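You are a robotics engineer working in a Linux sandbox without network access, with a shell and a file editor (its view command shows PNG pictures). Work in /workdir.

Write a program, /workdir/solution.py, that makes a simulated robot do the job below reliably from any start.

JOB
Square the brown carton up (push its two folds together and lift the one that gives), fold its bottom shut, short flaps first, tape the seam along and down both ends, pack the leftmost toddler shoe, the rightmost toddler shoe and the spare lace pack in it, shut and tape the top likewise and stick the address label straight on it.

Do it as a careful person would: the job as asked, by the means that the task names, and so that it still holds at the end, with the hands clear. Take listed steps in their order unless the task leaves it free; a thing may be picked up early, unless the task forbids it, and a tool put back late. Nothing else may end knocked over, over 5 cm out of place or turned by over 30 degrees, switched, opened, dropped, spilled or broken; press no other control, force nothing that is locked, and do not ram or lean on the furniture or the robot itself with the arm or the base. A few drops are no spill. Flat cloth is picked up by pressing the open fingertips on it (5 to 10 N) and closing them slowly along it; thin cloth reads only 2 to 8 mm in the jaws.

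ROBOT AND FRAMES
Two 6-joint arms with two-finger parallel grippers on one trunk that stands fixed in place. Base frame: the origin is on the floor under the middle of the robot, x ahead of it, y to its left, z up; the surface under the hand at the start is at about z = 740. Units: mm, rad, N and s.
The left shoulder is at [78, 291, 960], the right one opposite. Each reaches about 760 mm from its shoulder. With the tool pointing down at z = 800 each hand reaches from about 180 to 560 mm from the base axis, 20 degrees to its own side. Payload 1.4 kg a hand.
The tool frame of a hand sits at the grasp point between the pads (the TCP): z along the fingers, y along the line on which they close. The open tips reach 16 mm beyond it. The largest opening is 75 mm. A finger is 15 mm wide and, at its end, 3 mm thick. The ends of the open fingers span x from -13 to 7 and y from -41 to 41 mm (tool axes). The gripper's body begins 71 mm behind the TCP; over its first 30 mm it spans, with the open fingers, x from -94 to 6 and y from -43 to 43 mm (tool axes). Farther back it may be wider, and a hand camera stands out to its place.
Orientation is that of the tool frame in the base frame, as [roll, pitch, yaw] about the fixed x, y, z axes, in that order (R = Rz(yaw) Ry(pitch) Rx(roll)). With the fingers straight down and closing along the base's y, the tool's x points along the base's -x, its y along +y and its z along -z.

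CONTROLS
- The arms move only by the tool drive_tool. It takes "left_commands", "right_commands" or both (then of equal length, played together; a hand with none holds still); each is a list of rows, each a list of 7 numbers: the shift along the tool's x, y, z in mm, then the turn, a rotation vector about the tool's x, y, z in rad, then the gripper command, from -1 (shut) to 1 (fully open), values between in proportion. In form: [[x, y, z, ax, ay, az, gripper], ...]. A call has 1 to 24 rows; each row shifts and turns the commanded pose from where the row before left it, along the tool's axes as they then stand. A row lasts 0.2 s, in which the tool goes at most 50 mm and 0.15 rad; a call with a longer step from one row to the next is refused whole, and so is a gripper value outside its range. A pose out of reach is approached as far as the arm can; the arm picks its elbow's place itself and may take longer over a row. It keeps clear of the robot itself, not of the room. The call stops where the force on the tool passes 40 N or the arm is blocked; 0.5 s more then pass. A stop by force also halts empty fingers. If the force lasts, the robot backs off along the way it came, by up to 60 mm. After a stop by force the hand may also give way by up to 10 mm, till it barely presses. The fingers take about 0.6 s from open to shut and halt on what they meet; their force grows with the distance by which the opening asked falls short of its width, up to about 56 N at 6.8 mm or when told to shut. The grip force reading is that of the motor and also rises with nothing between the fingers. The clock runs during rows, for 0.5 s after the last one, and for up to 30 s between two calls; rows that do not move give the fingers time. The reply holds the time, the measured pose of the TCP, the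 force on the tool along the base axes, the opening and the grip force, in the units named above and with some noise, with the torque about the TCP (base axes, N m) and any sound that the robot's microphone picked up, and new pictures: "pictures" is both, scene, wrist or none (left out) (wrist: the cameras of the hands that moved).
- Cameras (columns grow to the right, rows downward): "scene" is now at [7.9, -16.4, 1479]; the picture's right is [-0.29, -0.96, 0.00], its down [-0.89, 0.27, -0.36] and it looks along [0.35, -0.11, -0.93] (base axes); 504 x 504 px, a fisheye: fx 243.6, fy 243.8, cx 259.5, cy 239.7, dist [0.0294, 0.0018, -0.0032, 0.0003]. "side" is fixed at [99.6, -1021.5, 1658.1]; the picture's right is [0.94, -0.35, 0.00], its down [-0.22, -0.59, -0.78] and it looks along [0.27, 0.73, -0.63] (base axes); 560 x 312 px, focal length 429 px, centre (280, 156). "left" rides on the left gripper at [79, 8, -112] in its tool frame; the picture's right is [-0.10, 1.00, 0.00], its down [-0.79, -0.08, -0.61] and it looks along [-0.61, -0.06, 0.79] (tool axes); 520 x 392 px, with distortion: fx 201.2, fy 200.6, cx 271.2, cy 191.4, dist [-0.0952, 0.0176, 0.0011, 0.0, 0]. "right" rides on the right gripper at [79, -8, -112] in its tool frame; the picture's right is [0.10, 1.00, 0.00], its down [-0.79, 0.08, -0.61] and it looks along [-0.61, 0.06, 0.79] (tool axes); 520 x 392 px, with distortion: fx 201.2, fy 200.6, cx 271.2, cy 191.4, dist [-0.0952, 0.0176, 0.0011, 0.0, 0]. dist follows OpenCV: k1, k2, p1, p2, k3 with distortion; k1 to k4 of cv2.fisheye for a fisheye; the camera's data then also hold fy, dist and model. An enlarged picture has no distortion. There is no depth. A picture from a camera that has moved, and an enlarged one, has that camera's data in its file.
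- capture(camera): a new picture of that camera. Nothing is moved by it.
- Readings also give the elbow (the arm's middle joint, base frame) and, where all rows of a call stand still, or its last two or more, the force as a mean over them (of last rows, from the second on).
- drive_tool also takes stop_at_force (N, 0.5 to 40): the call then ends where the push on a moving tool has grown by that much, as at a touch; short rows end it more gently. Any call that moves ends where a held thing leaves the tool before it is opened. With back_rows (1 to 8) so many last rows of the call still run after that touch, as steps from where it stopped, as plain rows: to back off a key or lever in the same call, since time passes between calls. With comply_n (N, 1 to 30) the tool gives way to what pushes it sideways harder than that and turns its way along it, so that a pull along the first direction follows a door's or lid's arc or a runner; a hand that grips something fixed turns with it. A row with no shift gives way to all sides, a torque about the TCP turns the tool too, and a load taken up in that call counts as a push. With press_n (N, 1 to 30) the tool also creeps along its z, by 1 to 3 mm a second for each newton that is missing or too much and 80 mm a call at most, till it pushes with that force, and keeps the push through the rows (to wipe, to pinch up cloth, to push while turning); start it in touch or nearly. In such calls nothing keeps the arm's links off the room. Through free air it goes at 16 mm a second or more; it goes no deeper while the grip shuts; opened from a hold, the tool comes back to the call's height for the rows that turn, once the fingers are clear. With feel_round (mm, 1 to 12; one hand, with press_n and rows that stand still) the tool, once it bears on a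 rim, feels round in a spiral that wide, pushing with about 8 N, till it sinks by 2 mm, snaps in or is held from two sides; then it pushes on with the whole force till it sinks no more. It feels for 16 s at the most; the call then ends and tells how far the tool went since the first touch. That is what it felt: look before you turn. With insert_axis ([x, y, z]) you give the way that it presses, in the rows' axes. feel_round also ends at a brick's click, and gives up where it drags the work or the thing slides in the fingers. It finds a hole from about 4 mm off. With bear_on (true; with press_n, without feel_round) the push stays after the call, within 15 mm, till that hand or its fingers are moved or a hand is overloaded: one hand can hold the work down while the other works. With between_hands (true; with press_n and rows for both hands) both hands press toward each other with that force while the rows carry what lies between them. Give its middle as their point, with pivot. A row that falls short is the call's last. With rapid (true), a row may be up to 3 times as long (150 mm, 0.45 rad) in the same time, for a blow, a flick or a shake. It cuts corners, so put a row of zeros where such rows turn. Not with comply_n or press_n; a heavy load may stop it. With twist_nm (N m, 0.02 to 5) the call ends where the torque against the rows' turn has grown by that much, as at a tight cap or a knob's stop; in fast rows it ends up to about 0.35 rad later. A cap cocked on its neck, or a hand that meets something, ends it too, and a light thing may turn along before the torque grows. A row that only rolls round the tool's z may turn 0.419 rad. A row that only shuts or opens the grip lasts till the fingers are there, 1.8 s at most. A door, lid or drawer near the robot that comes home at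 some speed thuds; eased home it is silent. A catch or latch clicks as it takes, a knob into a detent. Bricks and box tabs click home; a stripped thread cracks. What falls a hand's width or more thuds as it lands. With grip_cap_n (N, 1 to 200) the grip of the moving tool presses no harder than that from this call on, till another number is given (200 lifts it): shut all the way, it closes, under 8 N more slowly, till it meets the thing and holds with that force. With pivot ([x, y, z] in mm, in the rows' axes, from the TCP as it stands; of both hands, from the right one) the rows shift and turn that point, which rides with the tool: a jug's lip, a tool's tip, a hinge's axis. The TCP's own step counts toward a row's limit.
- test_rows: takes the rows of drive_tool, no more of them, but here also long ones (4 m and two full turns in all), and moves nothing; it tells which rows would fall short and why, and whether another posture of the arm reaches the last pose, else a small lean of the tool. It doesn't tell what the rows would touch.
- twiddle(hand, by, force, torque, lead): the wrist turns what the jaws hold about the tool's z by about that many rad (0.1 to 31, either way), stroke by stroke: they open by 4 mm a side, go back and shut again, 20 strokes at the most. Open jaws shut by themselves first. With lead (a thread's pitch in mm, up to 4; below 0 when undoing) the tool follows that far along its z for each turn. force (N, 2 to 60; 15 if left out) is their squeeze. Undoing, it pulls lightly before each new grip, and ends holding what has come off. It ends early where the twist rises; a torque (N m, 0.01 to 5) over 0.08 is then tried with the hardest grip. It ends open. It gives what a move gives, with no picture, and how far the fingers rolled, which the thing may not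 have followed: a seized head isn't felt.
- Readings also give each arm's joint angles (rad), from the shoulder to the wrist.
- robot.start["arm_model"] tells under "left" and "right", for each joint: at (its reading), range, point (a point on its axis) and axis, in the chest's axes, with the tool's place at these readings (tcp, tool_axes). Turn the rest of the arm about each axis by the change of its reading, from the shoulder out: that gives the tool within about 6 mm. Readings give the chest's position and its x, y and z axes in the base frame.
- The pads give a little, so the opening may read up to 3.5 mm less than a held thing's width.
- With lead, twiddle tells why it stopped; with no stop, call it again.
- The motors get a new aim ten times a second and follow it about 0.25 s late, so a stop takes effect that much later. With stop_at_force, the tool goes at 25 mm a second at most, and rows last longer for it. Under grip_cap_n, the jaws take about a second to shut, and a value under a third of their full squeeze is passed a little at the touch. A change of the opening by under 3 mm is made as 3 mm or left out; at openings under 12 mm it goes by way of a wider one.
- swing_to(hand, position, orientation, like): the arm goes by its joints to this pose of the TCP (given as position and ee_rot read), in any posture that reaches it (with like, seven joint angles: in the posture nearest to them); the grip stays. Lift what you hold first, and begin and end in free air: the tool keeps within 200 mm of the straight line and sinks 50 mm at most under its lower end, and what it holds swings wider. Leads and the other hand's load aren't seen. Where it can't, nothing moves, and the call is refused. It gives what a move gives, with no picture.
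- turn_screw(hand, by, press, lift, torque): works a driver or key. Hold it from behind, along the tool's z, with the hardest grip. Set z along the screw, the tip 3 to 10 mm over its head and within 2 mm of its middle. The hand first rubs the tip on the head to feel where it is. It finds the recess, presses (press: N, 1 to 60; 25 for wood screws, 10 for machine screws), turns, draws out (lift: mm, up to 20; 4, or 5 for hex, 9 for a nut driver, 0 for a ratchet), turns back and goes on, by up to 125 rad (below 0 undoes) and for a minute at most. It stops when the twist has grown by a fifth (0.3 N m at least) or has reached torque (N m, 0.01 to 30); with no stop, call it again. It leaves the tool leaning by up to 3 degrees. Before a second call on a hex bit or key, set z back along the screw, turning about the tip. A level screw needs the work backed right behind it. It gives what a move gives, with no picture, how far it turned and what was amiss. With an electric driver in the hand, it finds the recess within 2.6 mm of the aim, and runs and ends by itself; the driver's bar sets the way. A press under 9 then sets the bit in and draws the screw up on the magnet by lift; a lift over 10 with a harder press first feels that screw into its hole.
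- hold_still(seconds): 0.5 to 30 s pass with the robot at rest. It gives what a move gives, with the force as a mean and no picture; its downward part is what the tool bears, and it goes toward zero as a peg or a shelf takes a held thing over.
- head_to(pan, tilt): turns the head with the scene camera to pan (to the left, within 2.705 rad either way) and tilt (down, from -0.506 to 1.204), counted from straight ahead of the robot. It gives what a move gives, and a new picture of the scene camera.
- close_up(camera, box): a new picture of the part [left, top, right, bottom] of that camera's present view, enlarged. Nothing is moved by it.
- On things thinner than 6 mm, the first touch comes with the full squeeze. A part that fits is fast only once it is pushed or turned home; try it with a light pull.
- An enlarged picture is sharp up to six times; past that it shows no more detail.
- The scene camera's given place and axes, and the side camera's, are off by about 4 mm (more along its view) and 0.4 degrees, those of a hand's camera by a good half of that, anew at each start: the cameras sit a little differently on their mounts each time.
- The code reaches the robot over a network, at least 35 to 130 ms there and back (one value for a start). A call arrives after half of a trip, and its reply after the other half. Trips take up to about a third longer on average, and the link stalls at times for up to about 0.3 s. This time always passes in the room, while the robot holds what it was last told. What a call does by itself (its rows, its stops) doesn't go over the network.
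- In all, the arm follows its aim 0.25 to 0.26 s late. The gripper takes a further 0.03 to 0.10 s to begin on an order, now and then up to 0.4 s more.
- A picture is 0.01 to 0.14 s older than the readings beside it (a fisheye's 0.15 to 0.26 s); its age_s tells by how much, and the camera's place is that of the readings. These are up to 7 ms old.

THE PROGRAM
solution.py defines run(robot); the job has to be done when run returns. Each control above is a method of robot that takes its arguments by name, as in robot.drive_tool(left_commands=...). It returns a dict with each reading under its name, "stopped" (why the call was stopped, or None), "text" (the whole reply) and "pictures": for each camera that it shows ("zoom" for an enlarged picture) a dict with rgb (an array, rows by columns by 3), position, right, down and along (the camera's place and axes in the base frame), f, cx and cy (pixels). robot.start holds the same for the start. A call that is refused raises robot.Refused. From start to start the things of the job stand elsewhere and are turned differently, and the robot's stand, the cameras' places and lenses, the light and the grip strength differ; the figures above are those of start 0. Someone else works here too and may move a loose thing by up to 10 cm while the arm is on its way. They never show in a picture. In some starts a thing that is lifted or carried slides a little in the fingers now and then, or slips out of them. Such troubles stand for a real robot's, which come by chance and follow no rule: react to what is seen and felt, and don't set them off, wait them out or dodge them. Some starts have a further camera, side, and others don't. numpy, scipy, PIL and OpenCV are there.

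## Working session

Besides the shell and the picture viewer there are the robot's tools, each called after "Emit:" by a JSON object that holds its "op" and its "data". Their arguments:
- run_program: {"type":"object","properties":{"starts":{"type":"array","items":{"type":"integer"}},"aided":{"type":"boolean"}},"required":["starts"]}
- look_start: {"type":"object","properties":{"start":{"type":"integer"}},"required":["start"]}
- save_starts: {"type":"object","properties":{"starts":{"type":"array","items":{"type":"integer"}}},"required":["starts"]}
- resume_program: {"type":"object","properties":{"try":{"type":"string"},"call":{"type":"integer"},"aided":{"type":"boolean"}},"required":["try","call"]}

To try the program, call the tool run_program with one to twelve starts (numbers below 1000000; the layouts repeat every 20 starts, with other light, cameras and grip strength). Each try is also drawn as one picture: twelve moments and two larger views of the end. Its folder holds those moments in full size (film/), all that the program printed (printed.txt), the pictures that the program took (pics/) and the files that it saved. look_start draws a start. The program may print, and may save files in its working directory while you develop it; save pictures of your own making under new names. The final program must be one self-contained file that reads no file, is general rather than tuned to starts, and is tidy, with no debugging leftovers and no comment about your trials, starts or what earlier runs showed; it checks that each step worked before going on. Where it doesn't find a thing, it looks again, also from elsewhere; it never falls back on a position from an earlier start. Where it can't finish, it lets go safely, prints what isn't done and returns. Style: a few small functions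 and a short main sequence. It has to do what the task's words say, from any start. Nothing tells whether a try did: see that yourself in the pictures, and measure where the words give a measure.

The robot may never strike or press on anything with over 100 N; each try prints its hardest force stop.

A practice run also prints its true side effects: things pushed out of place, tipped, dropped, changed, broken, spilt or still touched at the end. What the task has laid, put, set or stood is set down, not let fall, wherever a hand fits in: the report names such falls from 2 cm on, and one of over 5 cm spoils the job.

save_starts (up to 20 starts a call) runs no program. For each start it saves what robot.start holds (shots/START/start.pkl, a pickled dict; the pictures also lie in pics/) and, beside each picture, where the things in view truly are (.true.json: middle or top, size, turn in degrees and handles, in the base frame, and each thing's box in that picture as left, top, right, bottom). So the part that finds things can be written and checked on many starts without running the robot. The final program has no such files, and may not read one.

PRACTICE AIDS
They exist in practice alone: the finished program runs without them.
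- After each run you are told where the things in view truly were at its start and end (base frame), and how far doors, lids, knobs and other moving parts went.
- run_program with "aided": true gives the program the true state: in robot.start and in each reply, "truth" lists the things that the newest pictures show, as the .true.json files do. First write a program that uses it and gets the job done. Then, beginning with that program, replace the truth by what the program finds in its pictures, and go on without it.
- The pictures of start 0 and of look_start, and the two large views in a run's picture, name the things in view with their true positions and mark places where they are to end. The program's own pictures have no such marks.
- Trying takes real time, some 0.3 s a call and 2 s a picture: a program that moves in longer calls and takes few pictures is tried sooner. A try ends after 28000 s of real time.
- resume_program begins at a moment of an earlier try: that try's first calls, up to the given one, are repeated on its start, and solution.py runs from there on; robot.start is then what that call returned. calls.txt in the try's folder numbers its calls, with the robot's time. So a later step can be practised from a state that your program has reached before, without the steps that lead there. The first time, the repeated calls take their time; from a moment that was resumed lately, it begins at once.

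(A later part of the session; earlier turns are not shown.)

```bash
cd /workdir; cat sol/a_base.py
```

```text
"""Set up, tape, pack, shut and label a carton with two arms. Units: mm, N, degrees (joints in rad)."""
from collections import namedtuple
from dataclasses import dataclass, field, replace

import cv2
import numpy as np
from scipy.optimize import least_squares, minimize
from scipy.spatial.transform import Rotation

TABLE = 740.0
X, Y, Z = np.eye(3)
NIL = np.zeros(3)
TIP = np.array([-3.0, 0.0, 13.0])    # middle of the shut fingertips, tool axes

# The tool's point `at` is to be at `point` and push with `push` there; jaw is the opening (None: as it is).
Goal = namedtuple("Goal", "point turn jaw push at", defaults=(None, NIL, TIP))


class Trouble(Exception):
    """A step did not work."""


# ---------------------------------------------------------------- geometry

def vec(*values):
    return np.array(values, float)


def unit(v):
    return v / np.linalg.norm(v)


def sin(deg):
    return np.sin(np.radians(deg))


def cos(deg):
    return np.cos(np.radians(deg))


def heading(deg):
    return vec(cos(deg), sin(deg), 0)


def bearing(v):
    return np.degrees(np.arctan2(v[1], v[0]))


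def wrap(deg, period=360):
    return (deg + period / 2) % period - period / 2


def spin(axis, deg):
    """Matrix of a turn about a unit axis."""
    k = np.array([[0, -axis[2], axis[1]], [axis[2], 0, -axis[0]], [-axis[1], axis[0], 0]])
    return np.eye(3) + sin(deg) * k + (1 - cos(deg)) * k @ k


def turn_between(one, other):
    return Rotation.from_matrix(one.T @ other).as_rotvec()


def tool(fingers, camera):
    """Tool axes from the way that the fingers point and the side that the camera is on."""
    z = unit(fingers)
    x = unit(camera - z * (camera @ z))
    return np.c_[x, np.cross(z, x), z]


def slant(toward, deg):
    """Straight down, swung by deg toward a level direction."""
    return toward * sin(deg) - Z * cos(deg)


class Frame:
    """An upright frame: its origin and the heading of its x axis."""

    def __init__(self, x, y, z, deg):
        self.origin, self.deg, self.turn = vec(x, y, z), deg, spin(Z, deg)

    def at(self, points):
        return self.origin + np.asarray(points) @ self.turn.T

    def local(self, points):
        return (points - self.origin) @ self.turn

    def moved(self, *by):
        return Frame(*self.at(by), self.deg)

    def toward(self, other, part):
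        return Frame(*self.origin + (other.origin - self.origin) * part, self.deg + (other.deg - self.deg) * part)

    def apart(self, other):
        """About how far the corners of a carton go from one frame to the other."""
        return np.hypot(*(other.origin - self.origin)[:2]) + 2.5 * abs(other.deg - self.deg)

    def goal(self, point, turn, jaw=None, push=NIL, at=TIP):
        return Goal(self.at(point), self.turn @ turn, jaw, self.turn @ push, at)


def grid(*axes):
    return np.stack(np.meshgrid(*axes, indexing="ij"), -1).reshape(-1, len(axes)).astype(float)


def patch(x0, x1, y0, y1, z=0):
    """Points all over a level rectangle."""
    return grid(np.linspace(x0, x1, 2 + int(x1 - x0) // 25), np.linspace(y0, y1, 2 + int(y1 - y0) // 25), [z])


# ---------------------------------------------------------------- arms

SIDE = {"left": 1, "right": -1}
SHOULDER = {"left": vec(60, 300, 960), "right": vec(60, -300, 960)}
UPPER_ARM, FOREARM, FOREARM_BEND, WRIST = 264.0, np.hypot(245, 60), np.arctan2(60, 245), 74.0
WRIST_TO_TCP = vec(44, 0, 166.3)
HANGING = np.diag([-1.0, 1.0, -1.0])
LOW = vec(-2.58, -1.53, 0.40, -1.53, 0.04, -2.05)
HIGH = vec(3.01, 2.05, 3.05, 1.53, 3.10, 2.05)
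STIFFNESS = vec(80, 80, 80, 10, 10, 10)               # N m / rad
FRICTION = vec(5, 10, 9, 7, 7, 6) / 1000              # how far a moving joint trails its command


def forward(hand, q):
    """TCP, tool axes, and a point and the direction of each joint's axis."""
    k, d = SIDE[hand], np.degrees(q)
    swivel = spin(Z, -k * d[0])
    shoulder = SHOULDER[hand] + swivel @ (20 * X)
    elbow = shoulder + swivel @ spin(Y, d[1]) @ (UPPER_ARM * Z)
    knuckle = elbow + swivel @ spin(Y, d[1] + d[2] - 90) @ vec(245, 0, 60)
    pitched = swivel @ spin(Y, d[1] + d[2] + d[3] - 180)
    wrist = knuckle - pitched @ (WRIST * Z)
    yawed = pitched @ spin(X, k * (d[4] - 90))
    turn = yawed @ spin(Z, k * d[5]) @ HANGING
    points = np.array([SHOULDER[hand], shoulder, elbow, knuckle, wrist, wrist])
    axes = np.array([-k * Z, swivel[:, 1], swivel[:, 1], swivel[:, 1], k * pitched[:, 0], k * yawed[:, 2]])
    return wrist + turn @ WRIST_TO_TCP, turn, points, axes


def inverse(hand, tcp, turn):
    """Joint angles for a pose, whatever their ranges; too far out, the elbow comes out straight."""
    k, wrist = SIDE[hand], tcp - turn @ WRIST_TO_TCP - SHOULDER[hand]
    swivel = bearing(wrist)
    m = spin(Z, -swivel) @ turn @ HANGING
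    pitch = np.arctan2(m[0, 2], m[2, 2])
    out, up = np.hypot(*wrist[:2]) - 20 + WRIST * np.sin(pitch), wrist[2] + WRIST * np.cos(pitch)
    span = np.clip(np.hypot(out, up), 20, UPPER_ARM + FOREARM - 1e-3)
    lift = np.arctan2(out, up) - np.arccos((UPPER_ARM**2 + span**2 - FOREARM**2) / (2 * UPPER_ARM * span))
    elbow = np.pi + FOREARM_BEND - np.arccos((UPPER_ARM**2 + FOREARM**2 - span**2) / (2 * UPPER_ARM * FOREARM))
    return vec(-k * np.radians(swivel), lift, elbow, wrap(pitch - lift - elbow + np.pi, 2 * np.pi),
               np.pi / 2 - k * np.arcsin(np.clip(m[1, 2], -1, 1)), k * np.arctan2(m[1, 0], m[1, 1]))


def slack(hand, goal):
    """How far the joints stay from their limits at the goal (rad); below 0 it is out of reach."""
    q = inverse(hand, goal.point - goal.turn @ goal.at, goal.turn)
    return min((q - LOW).min(), (HIGH - q).min())


def posture(hand, goal, spare=0.07):
    """Joint angles for a goal; near a limit the tool leans about its point as little as needed."""
    q = inverse(hand, goal.point - goal.turn @ goal.at, goal.turn)
    if slack(hand, goal) >= spare:
        return q

    def miss(q):
        tcp, turn = forward(hand, q)[:2]
        return np.r_[tcp + turn @ goal.at - goal.point, 15 * turn_between(goal.turn, turn)]
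    low, high = LOW + spare, HIGH - spare
    fit = least_squares(miss, np.clip(q, low + 0.05, high - 0.05), bounds=(low, high), xtol=1e-5)
    if np.linalg.norm(fit.fun[:3]) > 8:
        raise Trouble(f"the {hand} hand can't reach {goal.point.round()}")
    return fit.x


def jacobian(hand, q, at):
    """Metres that the tool's point `at` moves for each rad of each joint."""
    tcp, turn, points, axes = forward(hand, q)
    return np.cross(axes, tcp + turn @ at - points).T / 1000


class Arm:
    """What one soft arm has been told, and what it takes to make it land or push where it should."""

    def __init__(self, hand, reading):
        self.hand = hand
        self.read(reading)
        self.goal = Goal(self.place(), self.turn)
        self.jaw = np.clip(self.opening, 0, 75)
        self.load = (NIL, 0.0)        # where a held thing's weight acts (tool axes), and how much
        self.restart()

    def read(self, reply):
        self.tcp = vec(*reply[self.hand + "_position"])
        self.turn = Rotation.from_euler("xyz", reply[self.hand + "_ee_rot"]).as_matrix()
        self.opening = reply[self.hand + "_grip_width"]

    def restart(self):
        self.wish = self.told = inverse(self.hand, self.tcp, self.turn)
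        self.rub, self.trim = np.zeros(6), NIL

    def place(self, at=TIP):
        return self.tcp + self.turn @ at

    def miss(self):
        return self.goal.point - self.place(self.goal.at)

    def aim(self, goal):
        """Joint command for a goal: its posture, plus what the push, the load and the friction take."""
        q = posture(self.hand, goal)
        torque = jacobian(self.hand, q, goal.at).T @ (goal.push + self.trim)
        torque += jacobian(self.hand, q, self.load[0]).T @ (Z * self.load[1])
        wish = q + torque / STIFFNESS
        self.rub = np.clip(self.rub + (wish - self.wish) / 0.006, -1, 1)
        self.goal, self.wish, self.jaw = goal, wish, self.jaw if goal.jaw is None else goal.jaw
        return np.clip(wish + self.rub * FRICTION, LOW + 0.01, HIGH - 0.01)

    def rows_to(self, q, count):
        poses = [forward(self.hand, self.told + (q - self.told) * i / count)[:2] for i in range(count + 1)]
        return [[*(r0.T @ (p1 - p0)), *turn_between(r0, r1), self.jaw / 37.5 - 1]
                for (p0, r0), (p1, r1) in zip(poses, poses[1:])]

    def strain(self):
        """The force that the arm spends on top of the goal's push, by how far it is off."""
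        j = jacobian(self.hand, inverse(self.hand, self.tcp, self.turn), self.goal.at)
        return self.trim + np.linalg.solve(j / STIFFNESS @ j.T, self.miss() / 1000)

    def learn(self, most):
        trim = 0.25 * self.trim + 0.75 * self.strain()
        self.trim = trim * min(1, most / (np.linalg.norm(trim) + 1e-9))


class Arms:
    def __init__(self, robot):
        self.robot = robot
        self.left, self.right = Arm("left", robot.start), Arm("right", robot.start)
        self.heard = ""

    def __getitem__(self, hand):
        return getattr(self, hand)

    def call(self, name, **arguments):
        try:
            reply = getattr(self.robot, name)(**arguments)
        except self.robot.Refused as refusal:
            raise Trouble(f"{name} was refused: {refusal}")
        if "left_position" in reply:
            self.left.read(reply)
            self.right.read(reply)
        return reply

    def drive(self, rows):
        self.heard = ""
        for first in range(0, len(next(iter(rows.values()))), 24):
            commands = {f"{hand}_commands": np.array(r[first:first + 24]).tolist() for hand, r in rows.items()}
            reply = self.call("drive_tool", pictures="none", **commands)
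            self.heard += reply["text"]
            if reply["stopped"] or "out of reach" in reply["text"]:
                for hand in rows:
                    self[hand].restart()
                raise Trouble(reply["stopped"] or "an arm fell short")

    def move(self, *steps, speed=30, wait=0, trim=0):
        """Go through steps, each {hand: Goal}, at speed mm a row. With trim, what was missed at the end
        is made up for in the following moves, by so many newtons at most."""
        hands = [hand for hand in SIDE if any(hand in step for step in steps)]
        rows = {hand: [] for hand in hands}
        for hand in hands if not trim else ():
            self[hand].trim = NIL
        for step in steps:
            aims = {h: self[h].aim(step[h]) if h in step else self[h].told for h in hands}
            count = 1
            while True:
                part = np.array([self[h].rows_to(aims[h], count) for h in hands])
                over = max(np.linalg.norm(part[..., :3], axis=2).max() / speed,
                           np.linalg.norm(part[..., 3:6], axis=2).max() / min(0.145, 0.03 + speed / 250))
                if over <= 1:
                    break
                count = max(count + 1, int(count * over))
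            for hand, more in zip(hands, part):
                rows[hand] += more.tolist()
                self[hand].told = aims[hand]
        for hand in hands:
            rows[hand] += [[0] * 6 + rows[hand][-1][6:]] * wait
        self.drive(rows)
        for hand in hands if trim else ():
            self[hand].learn(trim)

    def settle(self, step, speed=20, within=2.5):
        """Go to a step in free air and correct the landing."""
        for hand in step:
            self[hand].trim = NIL
        for _ in range(3):
            self.move(step, speed=speed, trim=4)
            if all(np.linalg.norm(self[hand].miss()) < within for hand in step):
                break

    def shift(self, speed=20, **by):
        """Shift hands from their last goals, and stop pushing."""
        self.move({h: self[h].goal._replace(point=self[h].goal.point + d, push=NIL) for h, d in by.items()},
                  speed=speed)

    def grip(self, hand, jaw):
        """Open or shut the jaws where the hand is, and tell the opening."""
        self[hand].jaw = jaw
        self.drive({hand: [[0] * 6 + [jaw / 37.5 - 1]] * 3})
        return self[hand].opening
```

```bash
cd /workdir; cat sol/c_flat.py sol/d_box.py
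```

```text
# ---------------------------------------------------------------- the flat carton

FOLD = 205                                   # from the flat carton's middle to either fold
FLAT = patch(-FOLD, FOLD, -136, 136)
FOLD_HANDS = np.r_[patch(-FOLD - 105, -FOLD, 0, 85), patch(FOLD, FOLD + 20, -20, 30)]


def rest_hands(arms):
    """Both hands up, and out of the head's view."""
    arms.move({h: Goal(arms[h].place() * [1, 1, 0] + Z * max(arms[h].place()[2], 930), arms[h].turn) for h in SIDE})
    arms.move({h: Goal(vec(235, 290 * k, 1030), tool(slant(X, 6), -X)) for h, k in SIDE.items()}, speed=45)


def squaring_spot(eyes, flat):
    """Where the flat carton, square to the robot, and the hands at its folds have room."""
    def cost(spot):
        rooms = (eyes.room(spot.at(FLAT)), eyes.room(spot.at(FOLD_HANDS)), spot.origin[0] - 302,
                 min(eyes.room(flat.toward(spot, part).at(FLAT)) for part in np.linspace(0.15, 1, 7)))
        return flat.apart(spot) + sum(max(0, 20 - room)**2 for room in rooms) / 2
    return min((Frame(x, y, TABLE, -90) for x, y in grid(range(312, 401, 8), range(-330, -60, 8))), key=cost)


def slide_flat(arms, flat, end):
    """Press a fingertip of each hand on the flat carton, far apart, and take it along."""
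    places = patch(-FOLD + 25, FOLD - 25, -110, 110, 10)
    places = places[np.minimum(flat.at(places), end.at(places))[:, 0] > 280]
    across = flat.toward(end, 0.5).at(places)[:, 1]

    def tips(part, up, press=0, drag=0):
        step = {}
        for hand, k in SIDE.items():
            point = places[np.argmax(k * across)] + up * Z
            way = flat.toward(end, part + 0.1).at(point) - flat.toward(end, part - 0.1).at(point)
            push = drag * way / (np.linalg.norm(way) + 1) - Z * press
            step[hand] = Goal(flat.toward(end, part).at(point), tool(slant(X, 4), -X), 0, push)
        return step
    arms.move(tips(0, 90), speed=45)
    arms.settle(tips(0, 15))
    arms.move(tips(0, 0), tips(0, 0, 5), speed=6, wait=1)
    arms.move(*[tips(part, 0, 5, 3.5) for part in np.linspace(0.2, 1, 5)], speed=10, wait=2)
    arms.move(tips(1, 0), tips(1, 30), speed=10)


def lay_out(arms, eyes):
    """Bring the flat carton to where there is room to square it up."""
    spot = squaring_spot(eyes, eyes.flat())
    for _ in range(7):
        flat = eyes.flat()
        if flat.apart(spot) < 20 and flat.at(FLAT)[:, 0].min() > 168:
            return flat
        slide_flat(arms, flat, flat.toward(spot, 1 / np.ceil(flat.apart(spot) / 130)))
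        rest_hands(arms)
    raise Trouble("the flat carton doesn't come free")


def fold_stop(flat, point, lean, push=NIL):
    """The left fingertip as a stop at the left fold."""
    return flat.goal(point, tool(slant(X, lean), -Y), 0, push, 16 * Z)


def square_up(arms, flat):
    """Push the folds together, lift the right one over its dead point and bend the creases well past square."""
    upright = tool(-Z, -Y)

    def folds(gap, up, push=0):
        return {"left": fold_stop(flat, vec(-FOLD + 7.5 - gap, 0, up - 1), 37, push * (X - Z / 4)),
                "right": flat.goal(vec(FOLD - 2 + gap, 0, up + 14), upright, 0, -push * X, NIL)}
    arms.move(folds(25, 100), speed=45)
    arms.settle(folds(25, 15))
    arms.move(folds(25, 0), folds(0, 0), folds(0, 0, 8), speed=5, wait=2)
    stop, start = flat.local(arms.left.place(16 * Z)), flat.local(arms.right.tcp)

    def corner(deg, slid):
        return start + vec(170 * (cos(deg) - 1) + slid - 5, 0, 170 * sin(deg) - 2)

    def hold(deg, slid, push):
        return fold_stop(flat, stop + (vec(slid, 0, 6) if slid else 0), np.clip(deg - 60, 37, 52), push * X - Z * (0 if slid else 2))

    def lift(deg, slid, push, jaw=0):
        below = 14 + 0.3 * np.clip(deg - 25, 0, 30)
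        point = corner(deg, slid) + vec(1 + 0.28 * below + jaw / 2, 0, 16 - below)
        return {"left": hold(deg, slid, push),
                "right": flat.goal(point, upright, jaw, -push * unit(corner(deg, 0) - stop - 13 * Z), NIL)}

    def fork(deg, push, out=0):
        turn = tool(slant(X, deg / 2 - 90), -Y)
        depth = 25 * cos(deg / 2) / sin(deg / 2) - 16 - out
        return {"right": flat.goal(corner(deg, 70) + turn[:, 2] * depth, turn, 50, turn[:, 2] * push, NIL)}
    arms.move(*[lift(deg, 0, push) for deg, push in ((3, 25), (8, 25), (15, 15), (25, 8), (40, 5), (60, 3), (80, 2))], speed=6)
    arms.move(lift(80, 1, 1), lift(80, 70, 1), lift(90, 70, 1, 25), lift(100, 70, 1, 50), speed=10, wait=1)
    leaning = tool(slant(X, -40), -Y)
    arms.move({"right": flat.goal(corner(100, 70) + vec(6, 0, 6), leaning, 50, NIL, vec(0, 25, 16))}, speed=8, wait=1)
    arms.move(*[{**fork(deg, 2), "left": hold(deg, 70, 2)} for deg in (100, 113)], speed=8, wait=1)
    arms.shift(12, left=flat.turn @ vec(-90, 0, 140))
    arms.move(*[fork(deg, 3) for deg in (125, 135, 143)], speed=8, wait=2)
    arms.move(*[fork(deg, 0, out) for deg, out in ((130, 0), (115, 0), (100, 5), (90, 15), (90, 60))], speed=8)


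# ---------------------------------------------------------------- turning the carton
# A carton's frame is at the middle of its walls, with x along the seam toward the right hand.

ON_FLAPS, ON_BOTTOM = TABLE + 136, TABLE + 54.5
TOP = 54.5
STATIONS = [(420, -180, -45), (400, -210, -48), (440, -140, -42), (385, -235, -52), (455, -105, -38),
            (370, -255, -55), (405, -150, -38)]       # where both arms reach all round the carton, best first


def station(eyes, z):
    """Where the carton has room to be folded and taped."""
    def room(spot):
        return min(eyes.room(spot.at(patch(-124, 124, -89, 89))) - 25, eyes.room(spot.at(patch(-200, 215, -40, 40))), 25)
    return max((Frame(x, y, z, deg) for x, y, deg in STATIONS), key=room)


def pivot(axis, push=0, gap=0):
    """Both fingertips on the end walls, on the frame's x axis: the carton can swing about it."""
    lean = spin(X, np.interp(axis.origin[2], [790, 900], [3, 30]))
    return {hand: axis.goal(vec(-k * (125.5 + gap), 0, 0), lean @ tool(slant(k * X, 50), -Y), 0,
                            push * vec(k, 0, 0.11), 16 * Z) for hand, k in SIDE.items()}


def take_by_ends(arms, axis, push):
    arms.move(pivot(Frame(*axis.origin[:2], max(945, axis.origin[2]), axis.deg), gap=40), speed=45)
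    arms.settle(pivot(axis, gap=22))
    arms.move(pivot(axis), pivot(axis, push), speed=6, wait=2)


def let_go_of_ends(arms, axis):
    arms.move(pivot(axis), pivot(axis, gap=35), speed=8)
    arms.move(pivot(Frame(*axis.origin[:2], 970, axis.deg), gap=55))


def stand_up(arms, tube):
    """Lift the lying carton nearer to its bottom end, so that this swings up, and stand it on its top flaps."""
    axis = Frame(*tube.at([-7, -35, 0])[:2], TABLE + 48, tube.deg)
    take_by_ends(arms, axis, 5)
    arms.move(*[pivot(axis.moved(0, 15, up), 5) for up in (30, 70, 115, 160)], speed=8, wait=2)
    spy("up")
    arms.move(pivot(axis.moved(0, 15, 124), 5), speed=5, wait=2)
    let_go_of_ends(arms, axis.moved(0, 15, 124))


# ---------------------------------------------------------------- flaps

def on_flap(side, deg, out, along=0, off=0):
    """A point on an upper flap that is folded in by deg, and the flap's outward normal."""
    short = abs(side[0])
    hinge = side * (120 if short else 85) + Z * (46.6 if short else 51)
    normal = side * cos(deg) + Z * sin(deg)
    return hinge + (Z * cos(deg) - side * sin(deg)) * out + np.cross(Z, side) * along + normal * off, normal


def aslant(along, across, camera):
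    """A tool that points down, by so many degrees along the seam and across it."""
    return tool(vec(sin(along) / cos(along), sin(across) / cos(across), -1), heading(camera))


def short_folders(deg):
    lean = [np.interp(deg, [0, 90, 130, 158], knots) for knots in
            ([42, 40, 28, 15], [5, -12, -20, -8], [28, 24, 22, 12], [-75, -62, -52, -55])]
    return {"left": (-X, aslant(lean[0], 0, 180), 0), "right": (X, aslant(*lean[1:]), 0)}


def long_folders(_):
    return {"left": (Y, aslant(50, -45, -170), 0), "right": (-Y, aslant(0, 45, -90), 66)}


def folding(box, folders, deg, force=0, up=0):
    step = {}
    for hand, (side, turn, jaw) in folders(deg).items():
        point, normal = on_flap(side, deg, 66, off=6.5)
        step[hand] = box.goal(point + up * Z, turn, jaw, -normal * force * np.clip(deg / 12, 0, 1))
    return step


def fold_pair(arms, box, folders, stops, force):
    """Fold two facing flaps at once, so that the pushes cancel, and let them spring back."""
    arms.move(folding(box, folders, -28, up=60), speed=45)
    arms.settle(folding(box, folders, -24))
    for last, deg in zip([-24] + stops, stops):
        arms.move(*[folding(box, folders, d, force(d)) for d in ((last + deg) / 2, deg)], speed=10, trim=8)
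        spy(deg)
    arms.move(*[folding(box, folders, deg) for deg in range(stops[-1] - 20, 20, -20)], speed=15)
    arms.shift(30, left=55 * Z, right=55 * Z)


def pinch(box, up=-6, jaw=None, push=NIL):
    """The right hand at the right flap."""
    turn = tool(slant(Y, 35), -Y)
    return {"right": box.goal(on_flap(X, 0, 72, off=1.75)[0] - turn[:, 2] * up, turn, jaw, push, NIL)}


def lead(arms, box, spot):
    """Take the open carton by its right flap and slide it to a spot."""
    arms.move(pinch(box, 80, 60), speed=45)
    arms.settle(pinch(box, 50))
    arms.move(pinch(box), speed=12, wait=1, trim=3)
    if not 0.5 < arms.grip("right", 0) < 8:
        print("pinch", arms.right.opening)
    arms.move(*[pinch(box.toward(spot, part)) for part in np.linspace(0.2, 1, 5)], speed=10, wait=1)


def let_go_of_flap(arms, box):
    arms.grip("right", 50)
    arms.move(pinch(box, 70), speed=15)


def wedge_square(arms, box, spot):
    """With the right flap held, draw the walls square and fold the left flap in, where it keeps them so."""
    def fold(frame, deg, force, up=0):
        point, normal = on_flap(-X, deg, 70, -25, 3.5)
        return {"left": frame.goal(point + up * Z, tool(slant(X, 24), Y), 40, -normal * force, vec(-3, -20, 16)),
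                **pinch(spot, push=normal * force * [1, 1, 0])}
    arms.move(fold(box, -15, 0, 70), speed=45)
    arms.settle({"left": fold(box, -15, 0, 35)["left"]})
    arms.move(fold(box, -15, 0), fold(box, 0, 0), fold(box, 10, 2), fold(spot, 14, 2), fold(spot, 30, 3),
              fold(spot, 52, 4), speed=8)
    spy("wedge")
    arms.move(fold(spot, 30, 0), fold(spot, 10, 0), fold(spot, 10, 0, 50), speed=15)


def straddle(box, up, press=0):
    """The left hand's open fingertips on both long flaps."""
    return {"left": box.goal(vec(-65, 0, TOP + up), tool(slant(X, 28 + up / 8), -X), 72, -press * Z, vec(4, 0, 16))}


def hold_shut(arms, box):
    arms.move(straddle(box, 95), speed=40)
    arms.settle(straddle(box, 70))
    for up, press in ((45, 2), (30, 8), (12, 14), (0, 18), (0, 20)):
        arms.move(straddle(box, up, press), speed=6, trim=5)


def spy(tag):
    pass
```

```bash
cd /workdir; cat sol/e_tape.py dev/harness.py solution.py
```

```text
# ---------------------------------------------------------------- taping
# The gun's frame is at its middle as it lies on its side, with x from the handle to the roller.

ROLLER, HANDLE, GUN_WEIGHT = vec(141, -50, 0), vec(-50, -17.5, -4), (vec(25, 0, 0), 5.5)
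GUN_GRASP = tool(slant(X, 10), X)


def in_hand(point):
    return (point - HANDLE) @ GUN_GRASP


def at_gun(gun, up, jaw=None):
    return {"right": gun.goal(HANDLE + up * Z, GUN_GRASP, jaw, NIL, NIL)}


def take_gun(arms, gun):
    arms.move(at_gun(gun, 170, 55), speed=45)
    arms.settle(at_gun(gun, 50))
    arms.settle(at_gun(gun, 0), speed=10)
    if not 16 < arms.grip("right", 0) < 28:
        print("gun width", arms.right.opening)
    arms.right.load = in_hand(GUN_WEIGHT[0]), GUN_WEIGHT[1]
    arms.move(at_gun(gun, 10), at_gun(gun, 170), speed=12)


def put_gun_back(arms, gun):
    arms.move(at_gun(gun, 170), speed=25)
    arms.settle(at_gun(gun, 30), speed=15)
    arms.move(at_gun(gun, 2), speed=6, trim=2)
    arms.right.load = NIL, 0
    arms.move(at_gun(gun, 0), speed=5, wait=1)
    arms.grip("right", 55)
    arms.move(at_gun(gun, 50), at_gun(gun, 170), speed=20)


class Roller:
    """Guides the gun's roller in the carton's frame: by place along a face, by force into it."""

    def __init__(self, arms, box):
        self.arms, self.box, self.at = arms, box, in_hand(ROLLER)
        self.x, self.z, self.force = 0, 0, NIL

    def goal(self, x, z, pitch, push=NIL, y=0):
        nose = vec(cos(pitch), 0, -sin(pitch))
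        return {"right": self.box.goal(vec(x, y, z), np.c_[nose, np.cross(-Y, nose), -Y] @ GUN_GRASP, 0, push, self.at)}

    def go(self, x, z, pitch, push_x=None, push_z=None, speed=6):
        """Where no push is given, the force that the last step lacked is added."""
        push = vec(self.force[0] if push_x is None else push_x, self.force[1], self.force[2] if push_z is None else push_z)
        self.arms.move(self.goal(x, z, pitch, push), speed=speed)
        self.force = push + self.arms.right.strain() @ self.box.turn
        self.x, y, self.z = self.box.local(self.arms.right.place(self.at))
        print("  %d %d %d > %d %d %d F" % (x, z, pitch, self.x, y, self.z), *self.force.round(1), "rip" if "rip" in self.arms.heard else "")

    def correct(self, x, z):
        """Take the roller to be at (x, z), as felt from the carton's faces."""
        self.at = self.at + self.box.turn @ vec(x - self.x, 0, z - self.z) @ self.arms.right.turn
        self.x, self.z = x, z


def side_hold(box, up, press=0):
    """The left fingertip on the back flap, out of the gun's way."""
    return {"left": box.goal(vec(-75, 64, TOP + 3 + up), aslant(36, -46, -170), 0, -press * Z)}


def tape_first_end(roller):
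    roller.go(162, 0, 92, 0, 0, speed=15)
    roller.go(146, 0, 92, -1.5)
    for push in (-3, -5.5):
        roller.go(roller.x, 0, 92, push)
    wall = roller.x
    for z in (14, 28, 38):
        roller.go(wall, z, 92, -5.5)
    for z in range(42, 92, 5):
        roller.go(wall, z, 92, -2.2)
        if roller.x < wall - 12:
            break
    else:
        raise Trouble("the roller doesn't come over the carton's edge")
    roller.go(wall - 17, roller.z + 2, 92, 0)
    roller.go(wall - 17, roller.z, 92, 0, -1.5)
    roller.go(wall - 17, roller.z - 3, 92, None, -7)
    return wall


def tape_seam(arms, box):
    roller = Roller(arms, box)
    arms.move(roller.goal(175, 110, 92), speed=25)
    wall = tape_first_end(roller)
    spy("corner")
    for x in (100, 80, 60, 40, 15, -10, -35, -60, -80, -95, -107, -116):
        roller.go(x, roller.z, np.interp(x, [-100, -20, 60, 100], [42, 65, 88, 92]), None, -7)
        if x == 100:
            roller.correct(roller.x + 130 - wall, 64)
        if x == 60:
            arms.move(straddle(box, 35), speed=10)
            arms.move(side_hold(box, 35))
            arms.settle(side_hold(box, 10))
            arms.move(side_hold(box, 0), side_hold(box, 0, 15), speed=6, trim=3)
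        if roller.z < 52:
            break
    spy("top")
    roller.go(roller.x, roller.z + 4, 42, None, 0)
    roller.go(-146, 62, 40)
    roller.go(-144, 46, 40)
    for push in (2, 5.5):
        roller.go(roller.x, 46, 40, push)
    for z in (36, 24, 12, 0):
        roller.go(roller.x, z, 40, 5.5)
    spy("far")
    for pitch in (48, 56, 64):
        roller.go(roller.x, 0, pitch, 4)
        if "snap" in arms.heard:
            break
    roller.go(roller.x - 20, 0, pitch, 0, 0)
    roller.go(-165, 90, pitch, 0, 0, speed=15)
    arms.move(roller.goal(60, 120, 85), speed=25)
    arms.move(side_hold(box, 0), side_hold(box, 60), speed=15)
"dev only: loads sol/*.py into one namespace, adds checkpoints and truth eyes"
import sys,glob,pickle,json,os,types
sys.path.insert(0,'/workdir/dev'); sys.path.insert(0,'/workdir/tools')
import numpy as np
np.set_printoptions(precision=1,suppress=True,linewidth=200)
S=types.ModuleType('S'); sys.modules['S']=S
for f in sorted(glob.glob('/workdir/sol/*.py')): exec(compile(open(f).read(),f,'exec'),S.__dict__)
from S import *
import cv2
LAY=pickle.load(open('/workdir/looks/layouts.pkl','rb'))
def things(k):
    L=LAY[k]; fl=Frame(*L['flat'][0][:2],740,L['flat'][0][2]); R=[('shoe',s,(54,143,63)) for s in L['shoes']]+[('pack',L['pack'][0],(75,45,28))]
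    R+=[('gun',L['gun'][0] if L['gun'] else (*fl.at(vec(365,177,0))[:2],fl.deg+180),(307,125,58))]
    l=L['label'][0]; R+=[('feeder',(*(vec(*l[:2],0)+27*heading(l[2]+90))[:2],l[2]),(120,118,75))]
    lf=[o for o in L['other'] if 'leaflet' in o[0]]
    if lf: R+=[('leaflet',lf[0][1],(420,193,265))]
    elif k in(0,2,4,5,7,8,11,17): R+=[('leaflet',(*fl.at(vec(0,429,0))[:2],fl.deg),(420,193,265))]
    return R
class Tap:
    "counts calls, keeps checkpoints"
    def __init__(s,robot): s.r=robot; s.start=robot.start; s.Refused=robot.Refused; s.n=0; s.last=robot.start; s.truth=robot.start.get('truth')
    def __getattr__(s,name):
        def f(**k):
            r=getattr(s.r,name)(**k); s.n+=1
            if 'left_position' in r: s.last=r
            if 'truth' in r: s.truth=r['truth']
            if name=='drive_tool':
                x=[l for l in r['text'].split('\n') if l and not l.startswith(('time','left_','right_','chest','head pan','left joints','right joints'))]
                if x and 'rip' not in ''.join(x): print('   !',s.n,' '.join(x)[:150])
            return r
        return f
def key(r): return np.r_[r['time'],r['left_position'],r['right_position']]
class Dev:
    def __init__(s,robot,Eyes=None):
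        s.tap=Tap(robot); s.arms=Arms(s.tap); s.eyes=(Eyes or TruthEyes)(s.arms); s.v={}
        if robot.start['time']>0:
            for f in sorted(glob.glob('/workdir/runs/*/ck_*.pkl'),key=os.path.getmtime)[::-1]:
                with open(f,'rb') as h:
                    k=pickle.load(h); d=key(robot.start)-k
                    if -.1<d[0]<9 and abs(d[1:]).max()<3:
                        s.tap.n,s.arms.left,s.arms.right,e,s.v=pickle.load(h); s.eyes.__dict__.update(e); print('resumed',f[9:]); break
            else: raise SystemExit('no checkpoint')
    def mark(s,name):
        with open(f'ck_{name}.pkl','wb') as h:
            pickle.dump(key(s.tap.last),h); pickle.dump((s.tap.n,s.arms.left,s.arms.right,{k:v for k,v in s.eyes.__dict__.items() if k!='arms'},s.v),h)
        print('== %s: call %d'%(name,s.tap.n))
    def show(s,tag=''):
        print('  ',tag,*['| %s miss%s w%.0f'%(h[0],s.arms[h].miss().round().astype(int),s.arms[h].opening) for h in SIDE])
    def zoom(s,cam,P,half):
        from cam import Cam
        if cam=='side' and 'side' not in s.tap.start['pictures']: cam='scene'
        c=Cam(s.tap.start['pictures'][cam] if cam in s.tap.start['pictures'] and cam=='side' else s.tap.capture(camera=cam)['pictures'][cam])
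        u,v=c.project(np.array(P,float)); H,W=c.rgb.shape[:2]; a=half;b=half*H/W
        u=np.clip(u,a,W-a);v=np.clip(v,b,H-b)
        return s.tap.close_up(camera=cam,box=[int(x) for x in(u-a,v-b,u+a,v+b)])
def show(F): return '(%.0f,%.0f,%.0f,%.0f)'%(*F.origin,F.deg)
class TruthEyes:
    def __init__(s,arms): s.arms=arms; s.k=None
    def layout(s,k):
        s.k=k; m=np.ones((300,400),'uint8')
        for n,p,sz in things(k):
            P=Frame(*p[:2],0,p[2]).at(np.array([(i*sz[0]/2,j*sz[1]/2,0) for i,j in((1,1),(1,-1),(-1,-1),(-1,1))]))
            if n=='gun': P=Frame(*p[:2],0,p[2]).at(np.c_[[(-153,-30),(-153,-5),(-20,-5),(-10,45),(35,63),(80,45),(95,0),(135,-20),(153,-45),(150,-62),(90,-62),(-20,-32)],np.zeros(12)])
            cv2.fillPoly(m,[((P[:,1::-1]+[1000,200])/4).round().astype('int32')],0)
        s.map=4*(cv2.distanceTransform(m,cv2.DIST_L2,5)-cv2.distanceTransform(1-m,cv2.DIST_L2,5))
    def room(s,P): i=((P[...,:2]+[200,1000])/4).round().astype(int); return s.map[i[...,0],i[...,1]].min(-1)
    def truth(s):
        T=[]
        for cam in('scene','side'):
            try: T+=s.arms.robot.capture(camera=cam)['truth']
            except s.arms.robot.Refused: pass
        s.T=T; return {t['name']:t for t in T}
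    def survey(s):
        s.arms.call('head_to',pan=0,tilt=1.1); f=s.flat()
        s.layout(int(np.argmin([f.apart(Frame(*L['flat'][0][:2],740,L['flat'][0][2])) for L in LAY])))
    def flat(s):
        T=s.truth(); w=T.get('brown carton right wall'); k=-120
        if not w: w=T['brown carton left wall']; k=120
        a=np.cross(Z,w['axis']); a*=-np.sign(a[1]); f=Frame(*(vec(*w['centre'])+k*a)[:2],740,bearing(a)); print('   flat',show(f)); return f
    def carton(s,guess=None):
        T=s.truth(); P={k:vec(*T[n]['centre']) for k,n in dict(l='brown carton left wall',r='brown carton right wall',b='brown carton back wall',f='brown carton').items() if n in T}
        if not(('l' in P and 'r' in P) or ('b' in P and 'f' in P and len(P)>2)): print('   box hidden',list(P)); return guess
        c=(P['l']+P['r'])/2 if 'l' in P and 'r' in P else (P['b']+P['f'])/2
        a=unit(P['r']-c if 'r' in P else c-P['l']); F=Frame(*c,bearing(a))
        s.now={''.join(w[0] for w in n.split()[2:]):t['now'] for n,t in sorted(T.items()) if 'now' in t and 'carton' in n}
        print('   box',show(F),' '.join('%s=%.0f'%kv for kv in s.now.items() if abs(kv[1])>1.5 and kv[0] not in('bw','rw'))); return F
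import sys; sys.path.insert(0,'/workdir/dev')
from harness import *
def pivot(axis, push=0, gap=0):
    lean = spin(X, np.interp(axis.origin[2], [790, 900], [10, 35]))
    return {hand: axis.goal(vec(-k * (125.5 + gap), 0, 0), lean @ tool(slant(k * X, 56), -Y), 0,
                            vec(k*push, 0, 0.55*(push>0)), 16 * Z) for hand, k in SIDE.items()}
S.pivot=pivot
def run(robot):
    d=Dev(robot); arms,eyes=d.arms,d.eyes
    tube=eyes.carton()
    def rel(tag):
        T=eyes.truth(); o=[]
        for h in SIDE:
            w=T.get('brown carton %s wall'%h)
            if not w: continue
            c=vec(*w['centre']); u=vec(*w['axis']); u*=np.sign(u[0]-u[2]); v=c-w['pivot']; v=unit(v-u*(v@u)); v*=np.sign(np.cross(u,v)@-Y)
            o+=[h[0],((arms[h].place(16*Z)-c)@np.c_[u,v,np.cross(u,v)]).round(),'F',(arms[h].goal.push+arms[h].strain()).round(1)]; last=(round(w['now']),round(np.degrees(np.arctan2(-u[2],u[0]))))
        print(tag,*o,'theta,turn',last)
    axis = Frame(*tube.at([-7, -35, 0])[:2], TABLE + 48, tube.deg)
    arms.move(pivot(Frame(*axis.origin[:2], 945, axis.deg), gap=40), speed=45)
    arms.settle(pivot(axis, gap=22)); rel('gap')
    for F in(0,2,5): arms.move(pivot(axis,F),speed=6,wait=1); rel(F)
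    for up in (8,16,30,50,80,110,135):
        arms.move(pivot(axis.moved(-up*.6,15*up/135,up),5),speed=6); rel(up)
        if up in(8,50): d.tap.capture(camera='left'); d.tap.capture(camera='right')
```

```bash
cd /workdir; ls runs | tail -12; ls runs/055_start8 runs/055_start8/pics runs/055_start8/film 2>/dev/null | head -60; cat tools/pv.py; cat dev/mock.py; cat tools/t_box.py; cat dev/cam.py
```

```text
047_start3
048_start17
048_start3
049_start8
050_start8
051_start3
052_start8
053_start8
054_start8
055_start8
056_start8
057_start8
runs/055_start8:
calls.txt
ck_stand.pkl
film
film.png
pics
printed.txt
solution.py

runs/055_start8/film:
00_101s.png
01_102s.png
02_102s.png
03_107s.png
04_117s.png
05_117s.png
06_118s.png
07_118s.png
08_126s.png
09_130s.png
10_130s.png
11_130s.png

runs/055_start8/pics:
065_side.json
065_side.png
066_scene.json
066_scene.png
067_side.json
067_side.png
076_scene.json
076_scene.png
077_side.json
077_side.png
084_scene.json
084_scene.png
085_side.json
085_side.png
# pv.py [run-prefix|last] cols scale [slice a:b:c] [pattern]
import sys,glob,os
sys.path.insert(0,'/workdir/tools')
from mont import mont
if os.path.exists('/workdir/v/a.png'): os.remove('/workdir/v/a.png')
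run=sys.argv[1]
d=sorted(glob.glob('/workdir/runs/*'))[-1] if run=='last' else sorted(glob.glob('/workdir/runs/'+run+'*'))[-1]
pat=sys.argv[5] if len(sys.argv)>5 else 'pics/*'
fs=[f for f in sorted(glob.glob(d+'/'+pat+'.png')) if '/000_' not in f]
if len(sys.argv)>4:
    a=sys.argv[4]
    if ':' in a: fs=fs[slice(*[int(x) if x else None for x in a.split(':')])]
    else: fs=[fs[int(i)] for i in a.split(',')]
print(d,len(fs))
mont(fs,'/workdir/v/a.png',int(sys.argv[2]),float(sys.argv[3]),[os.path.basename(f)[:-4] for f in fs])

from PIL import Image
Image.open('/workdir/v/a.png').convert('RGB').point(lambda v:int(255*(v/255)**.65)).save('/workdir/v/a.png')
"ideal robot: records every Goal passed to Arm.aim and checks sphere clearances"
from harness import *
import col
NEED=np.full(64,30.); NEED[55:60]=(40,45,65,65,55)
class Refused(Exception): pass
class Mock:
    Refused=Refused
    def __init__(s):
        s.P={h:(vec(295,157*k,1000),HANGING.copy()) for h,k in SIDE.items()}; s.jaw={h:75. for h in SIDE}; s.n=0; s.rows=0; s.log=[]; s.start=s.reply()
    def reply(s):
        r=dict(time=0,text='',stopped=None,pictures={})
        for h,(p,R) in s.P.items(): r.update({h+'_position':p.tolist(),h+'_ee_rot':Rotation.from_matrix(R).as_euler('xyz').tolist(),h+'_grip_width':s.jaw[h]})
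        return r
    def head_to(s,**k): return s.reply()
    def drive_tool(s,pictures=None,**k):
        s.n+=1; C={h:k[h+'_commands'] for h in SIDE if h+'_commands' in k}; n=len(next(iter(C.values()))); s.rows+=n
        for i in range(n):
            for h,c in C.items():
                r=np.array(c[i]); p,R=s.P[h]; assert np.linalg.norm(r[:3])<=50 and np.linalg.norm(r[3:6])<=.15 and abs(r[6])<=1,r
                s.P[h]=(p+R@r[:3],R@Rotation.from_rotvec(r[3:6]).as_matrix()); s.jaw[h]=(r[6]+1)*37.5
            s.log.append((s.n,dict(s.P),dict(s.jaw)))
        return s.reply()
def balls(h,p,R,o):
    B=col.balls(o); P=p+B[:,:3]@R.T; J=forward(h,inverse(h,p,R))[2]; t=np.linspace(0,1,6)[:,None]
    return np.r_[P,J[1]+(J[2]-J[1])*t,J[2]+(J[3]-J[2])*t,[(J[3]+J[4])/2]],np.r_[B[:,3],[42]*6,[40]*6,35]
def stiff():
    "goals land exactly"
    S.STIFFNESS[:]=1e9; S.FRICTION[:]=0; Arm.learn=lambda *a,**k:None
def report(m,boxes=(),tag='',quiet=False):
    W={}
    def low(k,v,n):
        if v<W.get(k,(999,))[0]: W[k]=(v,n)
    for n,P,J in m.log:
        B={h:balls(h,*P[h],J[h]) for h in SIDE}; L=B['left']
        low('hands',col.apart((L[0],L[1]+NEED[-len(L[1]):]),B['right']),n)
        for h in SIDE:
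            q=inverse(h,*P[h]); low('q'+h[0],100*min((q-LOW).min(),(HIGH-q).min()),n)
            low('mast',col.apart(B[h],col.MAST)-35,n); low('plate',col.gap((B[h][0][:-13],B[h][1][:-13]),col.PLATE),n)
            for name,p,sz in boxes: low(name,col.gap(B[h],(vec(*p[:2],740+sz[2]/2),spin(Z,p[2]),np.array(sz)/2)),n)
    if not quiet: print(tag,' '.join('%s %d@%d'%(k,*v) for k,v in W.items() if v[0]<25),'| calls',m.n,'rows',m.rows)
    m.log=[]; return W
def gunballs(p,R):
    G=R@GUN_GRASP.T; return col.gun_spheres(p+R@in_hand(ROLLER),G)
def wedge(Sp,p):
    "gap to the leaning leaflet"
    L=Frame(*p[:2],740,p[2]).local(Sp[0]); n=unit(vec(0,-265,150)); d=np.maximum.reduce([(L-vec(0,-96,0))@n,abs(L[:,0])-210,L[:,2]-265]); return (d-Sp[1]).min()
def report(m,boxes=(),tag='',gun=False,box=None,lim=20):
    W={}
    def low(k,v,n):
        if v<W.get(k,(999,))[0]: W[k]=(v,n-m.log[0][0])
    for n,P,J in m.log:
        B={h:balls(h,*P[h],J[h]) for h in SIDE}; L=B['left']
        low('hands',col.apart((L[0],L[1]+NEED[-len(L[1]):]),B['right']),n)
        for h in SIDE: q=inverse(h,*P[h]); low('q'+h[0],100*min((q-LOW).min(),(HIGH-q).min())+13.5,n)
        if gun: B['gun']=gunballs(*P['right']); low('gun-left',col.apart(L,B['gun']),n); low('gun-table',(B['gun'][0][:,2]-B['gun'][1]).min()-740,n)
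        for h,Sp in B.items():
            low('mast',col.apart(Sp,col.MAST)-35,n); low('plate',col.gap(Sp if h=='gun' else (Sp[0][:-13],Sp[1][:-13]),col.PLATE),n)
            for name,p,sz in boxes: low(h[0]+'-'+name,wedge(Sp,p) if name=='leaflet' else col.gap(Sp,(vec(*p[:2],740+sz[2]/2),spin(Z,p[2]),np.array(sz)/2)),n)
    print(tag,' '.join('%s %d@%d'%(k,*v) for k,v in W.items() if v[0]<lim))
    m.log=[]; return W
import sys; sys.path.insert(0,'/workdir/dev')
from mock import *
_p=S.posture; worst={}
def post(h,g,*a):
    q=_p(h,g,*a); worst[h]=max(worst.get(h,0),round(np.degrees(np.linalg.norm(turn_between(g.turn,forward(h,q)[1]))))); return q
S.posture=post
stiff(); S.print=lambda *a,**k:None; Arm.strain=lambda s:NIL
def first(r):
    for x,z in((162,0),(135,0),(135,60),(113,66)): r.go(x,z,92,0,0)
    return 130
S.tape_first_end=first
for k in map(int,sys.argv[1:]):
    m=Mock(); arms=Arms(m); e=TruthEyes(None); e.layout(k); f=Frame(*LAY[k]['flat'][0][:2],740,LAY[k]['flat'][0][2]); rest_hands(arms); s=squaring_spot(e,f); T=things(k); T2=[t for t in T if t[0]!='gun']
    g=[t for t in T if t[0]=='gun'][0][1]; gun=Frame(*g[:2],769,g[2]); m.log=[]
    b=station(e,ON_FLAPS); print(k,show(b)); 
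    for name,fn,G in(('stand',lambda:(stand_up(arms,s.moved(-10,0,86)),rest_hands(arms)),0),('wedge',lambda:(lead(arms,s.moved(-10,20,136),b),wedge_square(arms,b,b),let_go_of_flap(arms,b)),0),('short',lambda:fold_pair(arms,b,short_folders,[0,30,60,90,120,140,158],lambda d:1),0),
       ('long',lambda:fold_pair(arms,b,long_folders,[0,30,60,90],lambda d:1),0),('hold',lambda:(rest_hands(arms),take_gun(arms,gun),hold_shut(arms,b)),2),('tape',lambda:tape_seam(arms,b),1),('back',lambda:put_gun_back(arms,gun),1)):
        try: worst.clear(); fn(); report(m,T2 if G else T,'   '+name+str({h[0]:v for h,v in worst.items() if v>4}),G==1,lim=15)
        except Trouble as x: print('   ',name,x)
import numpy as np, cv2, json
from PIL import Image
class Cam:
    def __init__(s,p):
        s.rgb=p['rgb']; s.pos=np.array(p['position'],float)
        U,_,V=np.linalg.svd(np.c_[p['right'],p['down'],p['along']]); s.R=U@V
        s.f=np.array([p['f'],p.get('fy',p['f'])]); s.c=np.array([p['cx'],p['cy']]); s.model=p.get('model'); s.dist=np.array(p.get('dist',[0,0,0,0,0]),float)
    def project(s,P):
        Q=(np.asarray(P,float)-s.pos)@s.R
        if s.model=='fisheye':
            r=np.hypot(Q[...,0],Q[...,1])+1e-9; t=np.arctan2(r,Q[...,2]); k=s.dist; t2=t*t
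            d=t*(1+t2*(k[0]+t2*(k[1]+t2*(k[2]+t2*k[3]))))
            return Q[...,:2]*(d/r)[...,None]*s.f+s.c
        z=np.maximum(Q[...,2],1e-3); x=Q[...,0]/z;y=Q[...,1]/z; r2=x*x+y*y;k=s.dist
        g=1+r2*(k[0]+r2*(k[1]+r2*k[4]))
        return np.stack([x*g+2*k[2]*x*y+k[3]*(r2+2*x*x),y*g+k[2]*(r2+2*y*y)+2*k[3]*x*y],-1)*s.f+s.c
    def ray(s,uv):
        uv=np.asarray(uv,float); n=((uv-s.c)/s.f).reshape(-1,1,2)
        if s.model=='fisheye':
            d=np.linalg.norm(n[:,0],axis=1)+1e-12;t=d.copy();k=s.dist
            for _ in range(8): t2=t*t; t=d/(1+t2*(k[0]+t2*(k[1]+t2*(k[2]+t2*k[3]))))
            v=np.c_[n[:,0]*(np.sin(t)/d)[:,None],np.cos(t)]
        else:
            m=cv2.undistortPointsIter(n,np.eye(3),s.dist,None,None,(3,30,1e-9))[:,0]; v=np.c_[m,np.ones(len(m))]; v/=np.linalg.norm(v,axis=1)[:,None]
        return (v@s.R.T).reshape(uv.shape[:-1]+(3,))
    def onz(s,uv,z):
        d=s.ray(uv); return s.pos+d*((z-s.pos[2])/d[...,2])[...,None]
    def top(s,z,x0,x1,y0,y1,res=2.):
        X,Y=np.meshgrid(np.arange(x1,x0,-res),np.arange(y1,y0,-res),indexing='ij')
        uv=s.project(np.stack([X,Y,np.full_like(X,z)],-1)).astype(np.float32)
        return cv2.remap(s.rgb,uv[...,0],uv[...,1],cv2.INTER_CUBIC)
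def load(f):
    f=f[:-4] if f.endswith('.png') else f
    p=json.load(open(f+'.json')); p['rgb']=np.array(Image.open(f+'.png').convert('RGB')); return Cam(p)
```

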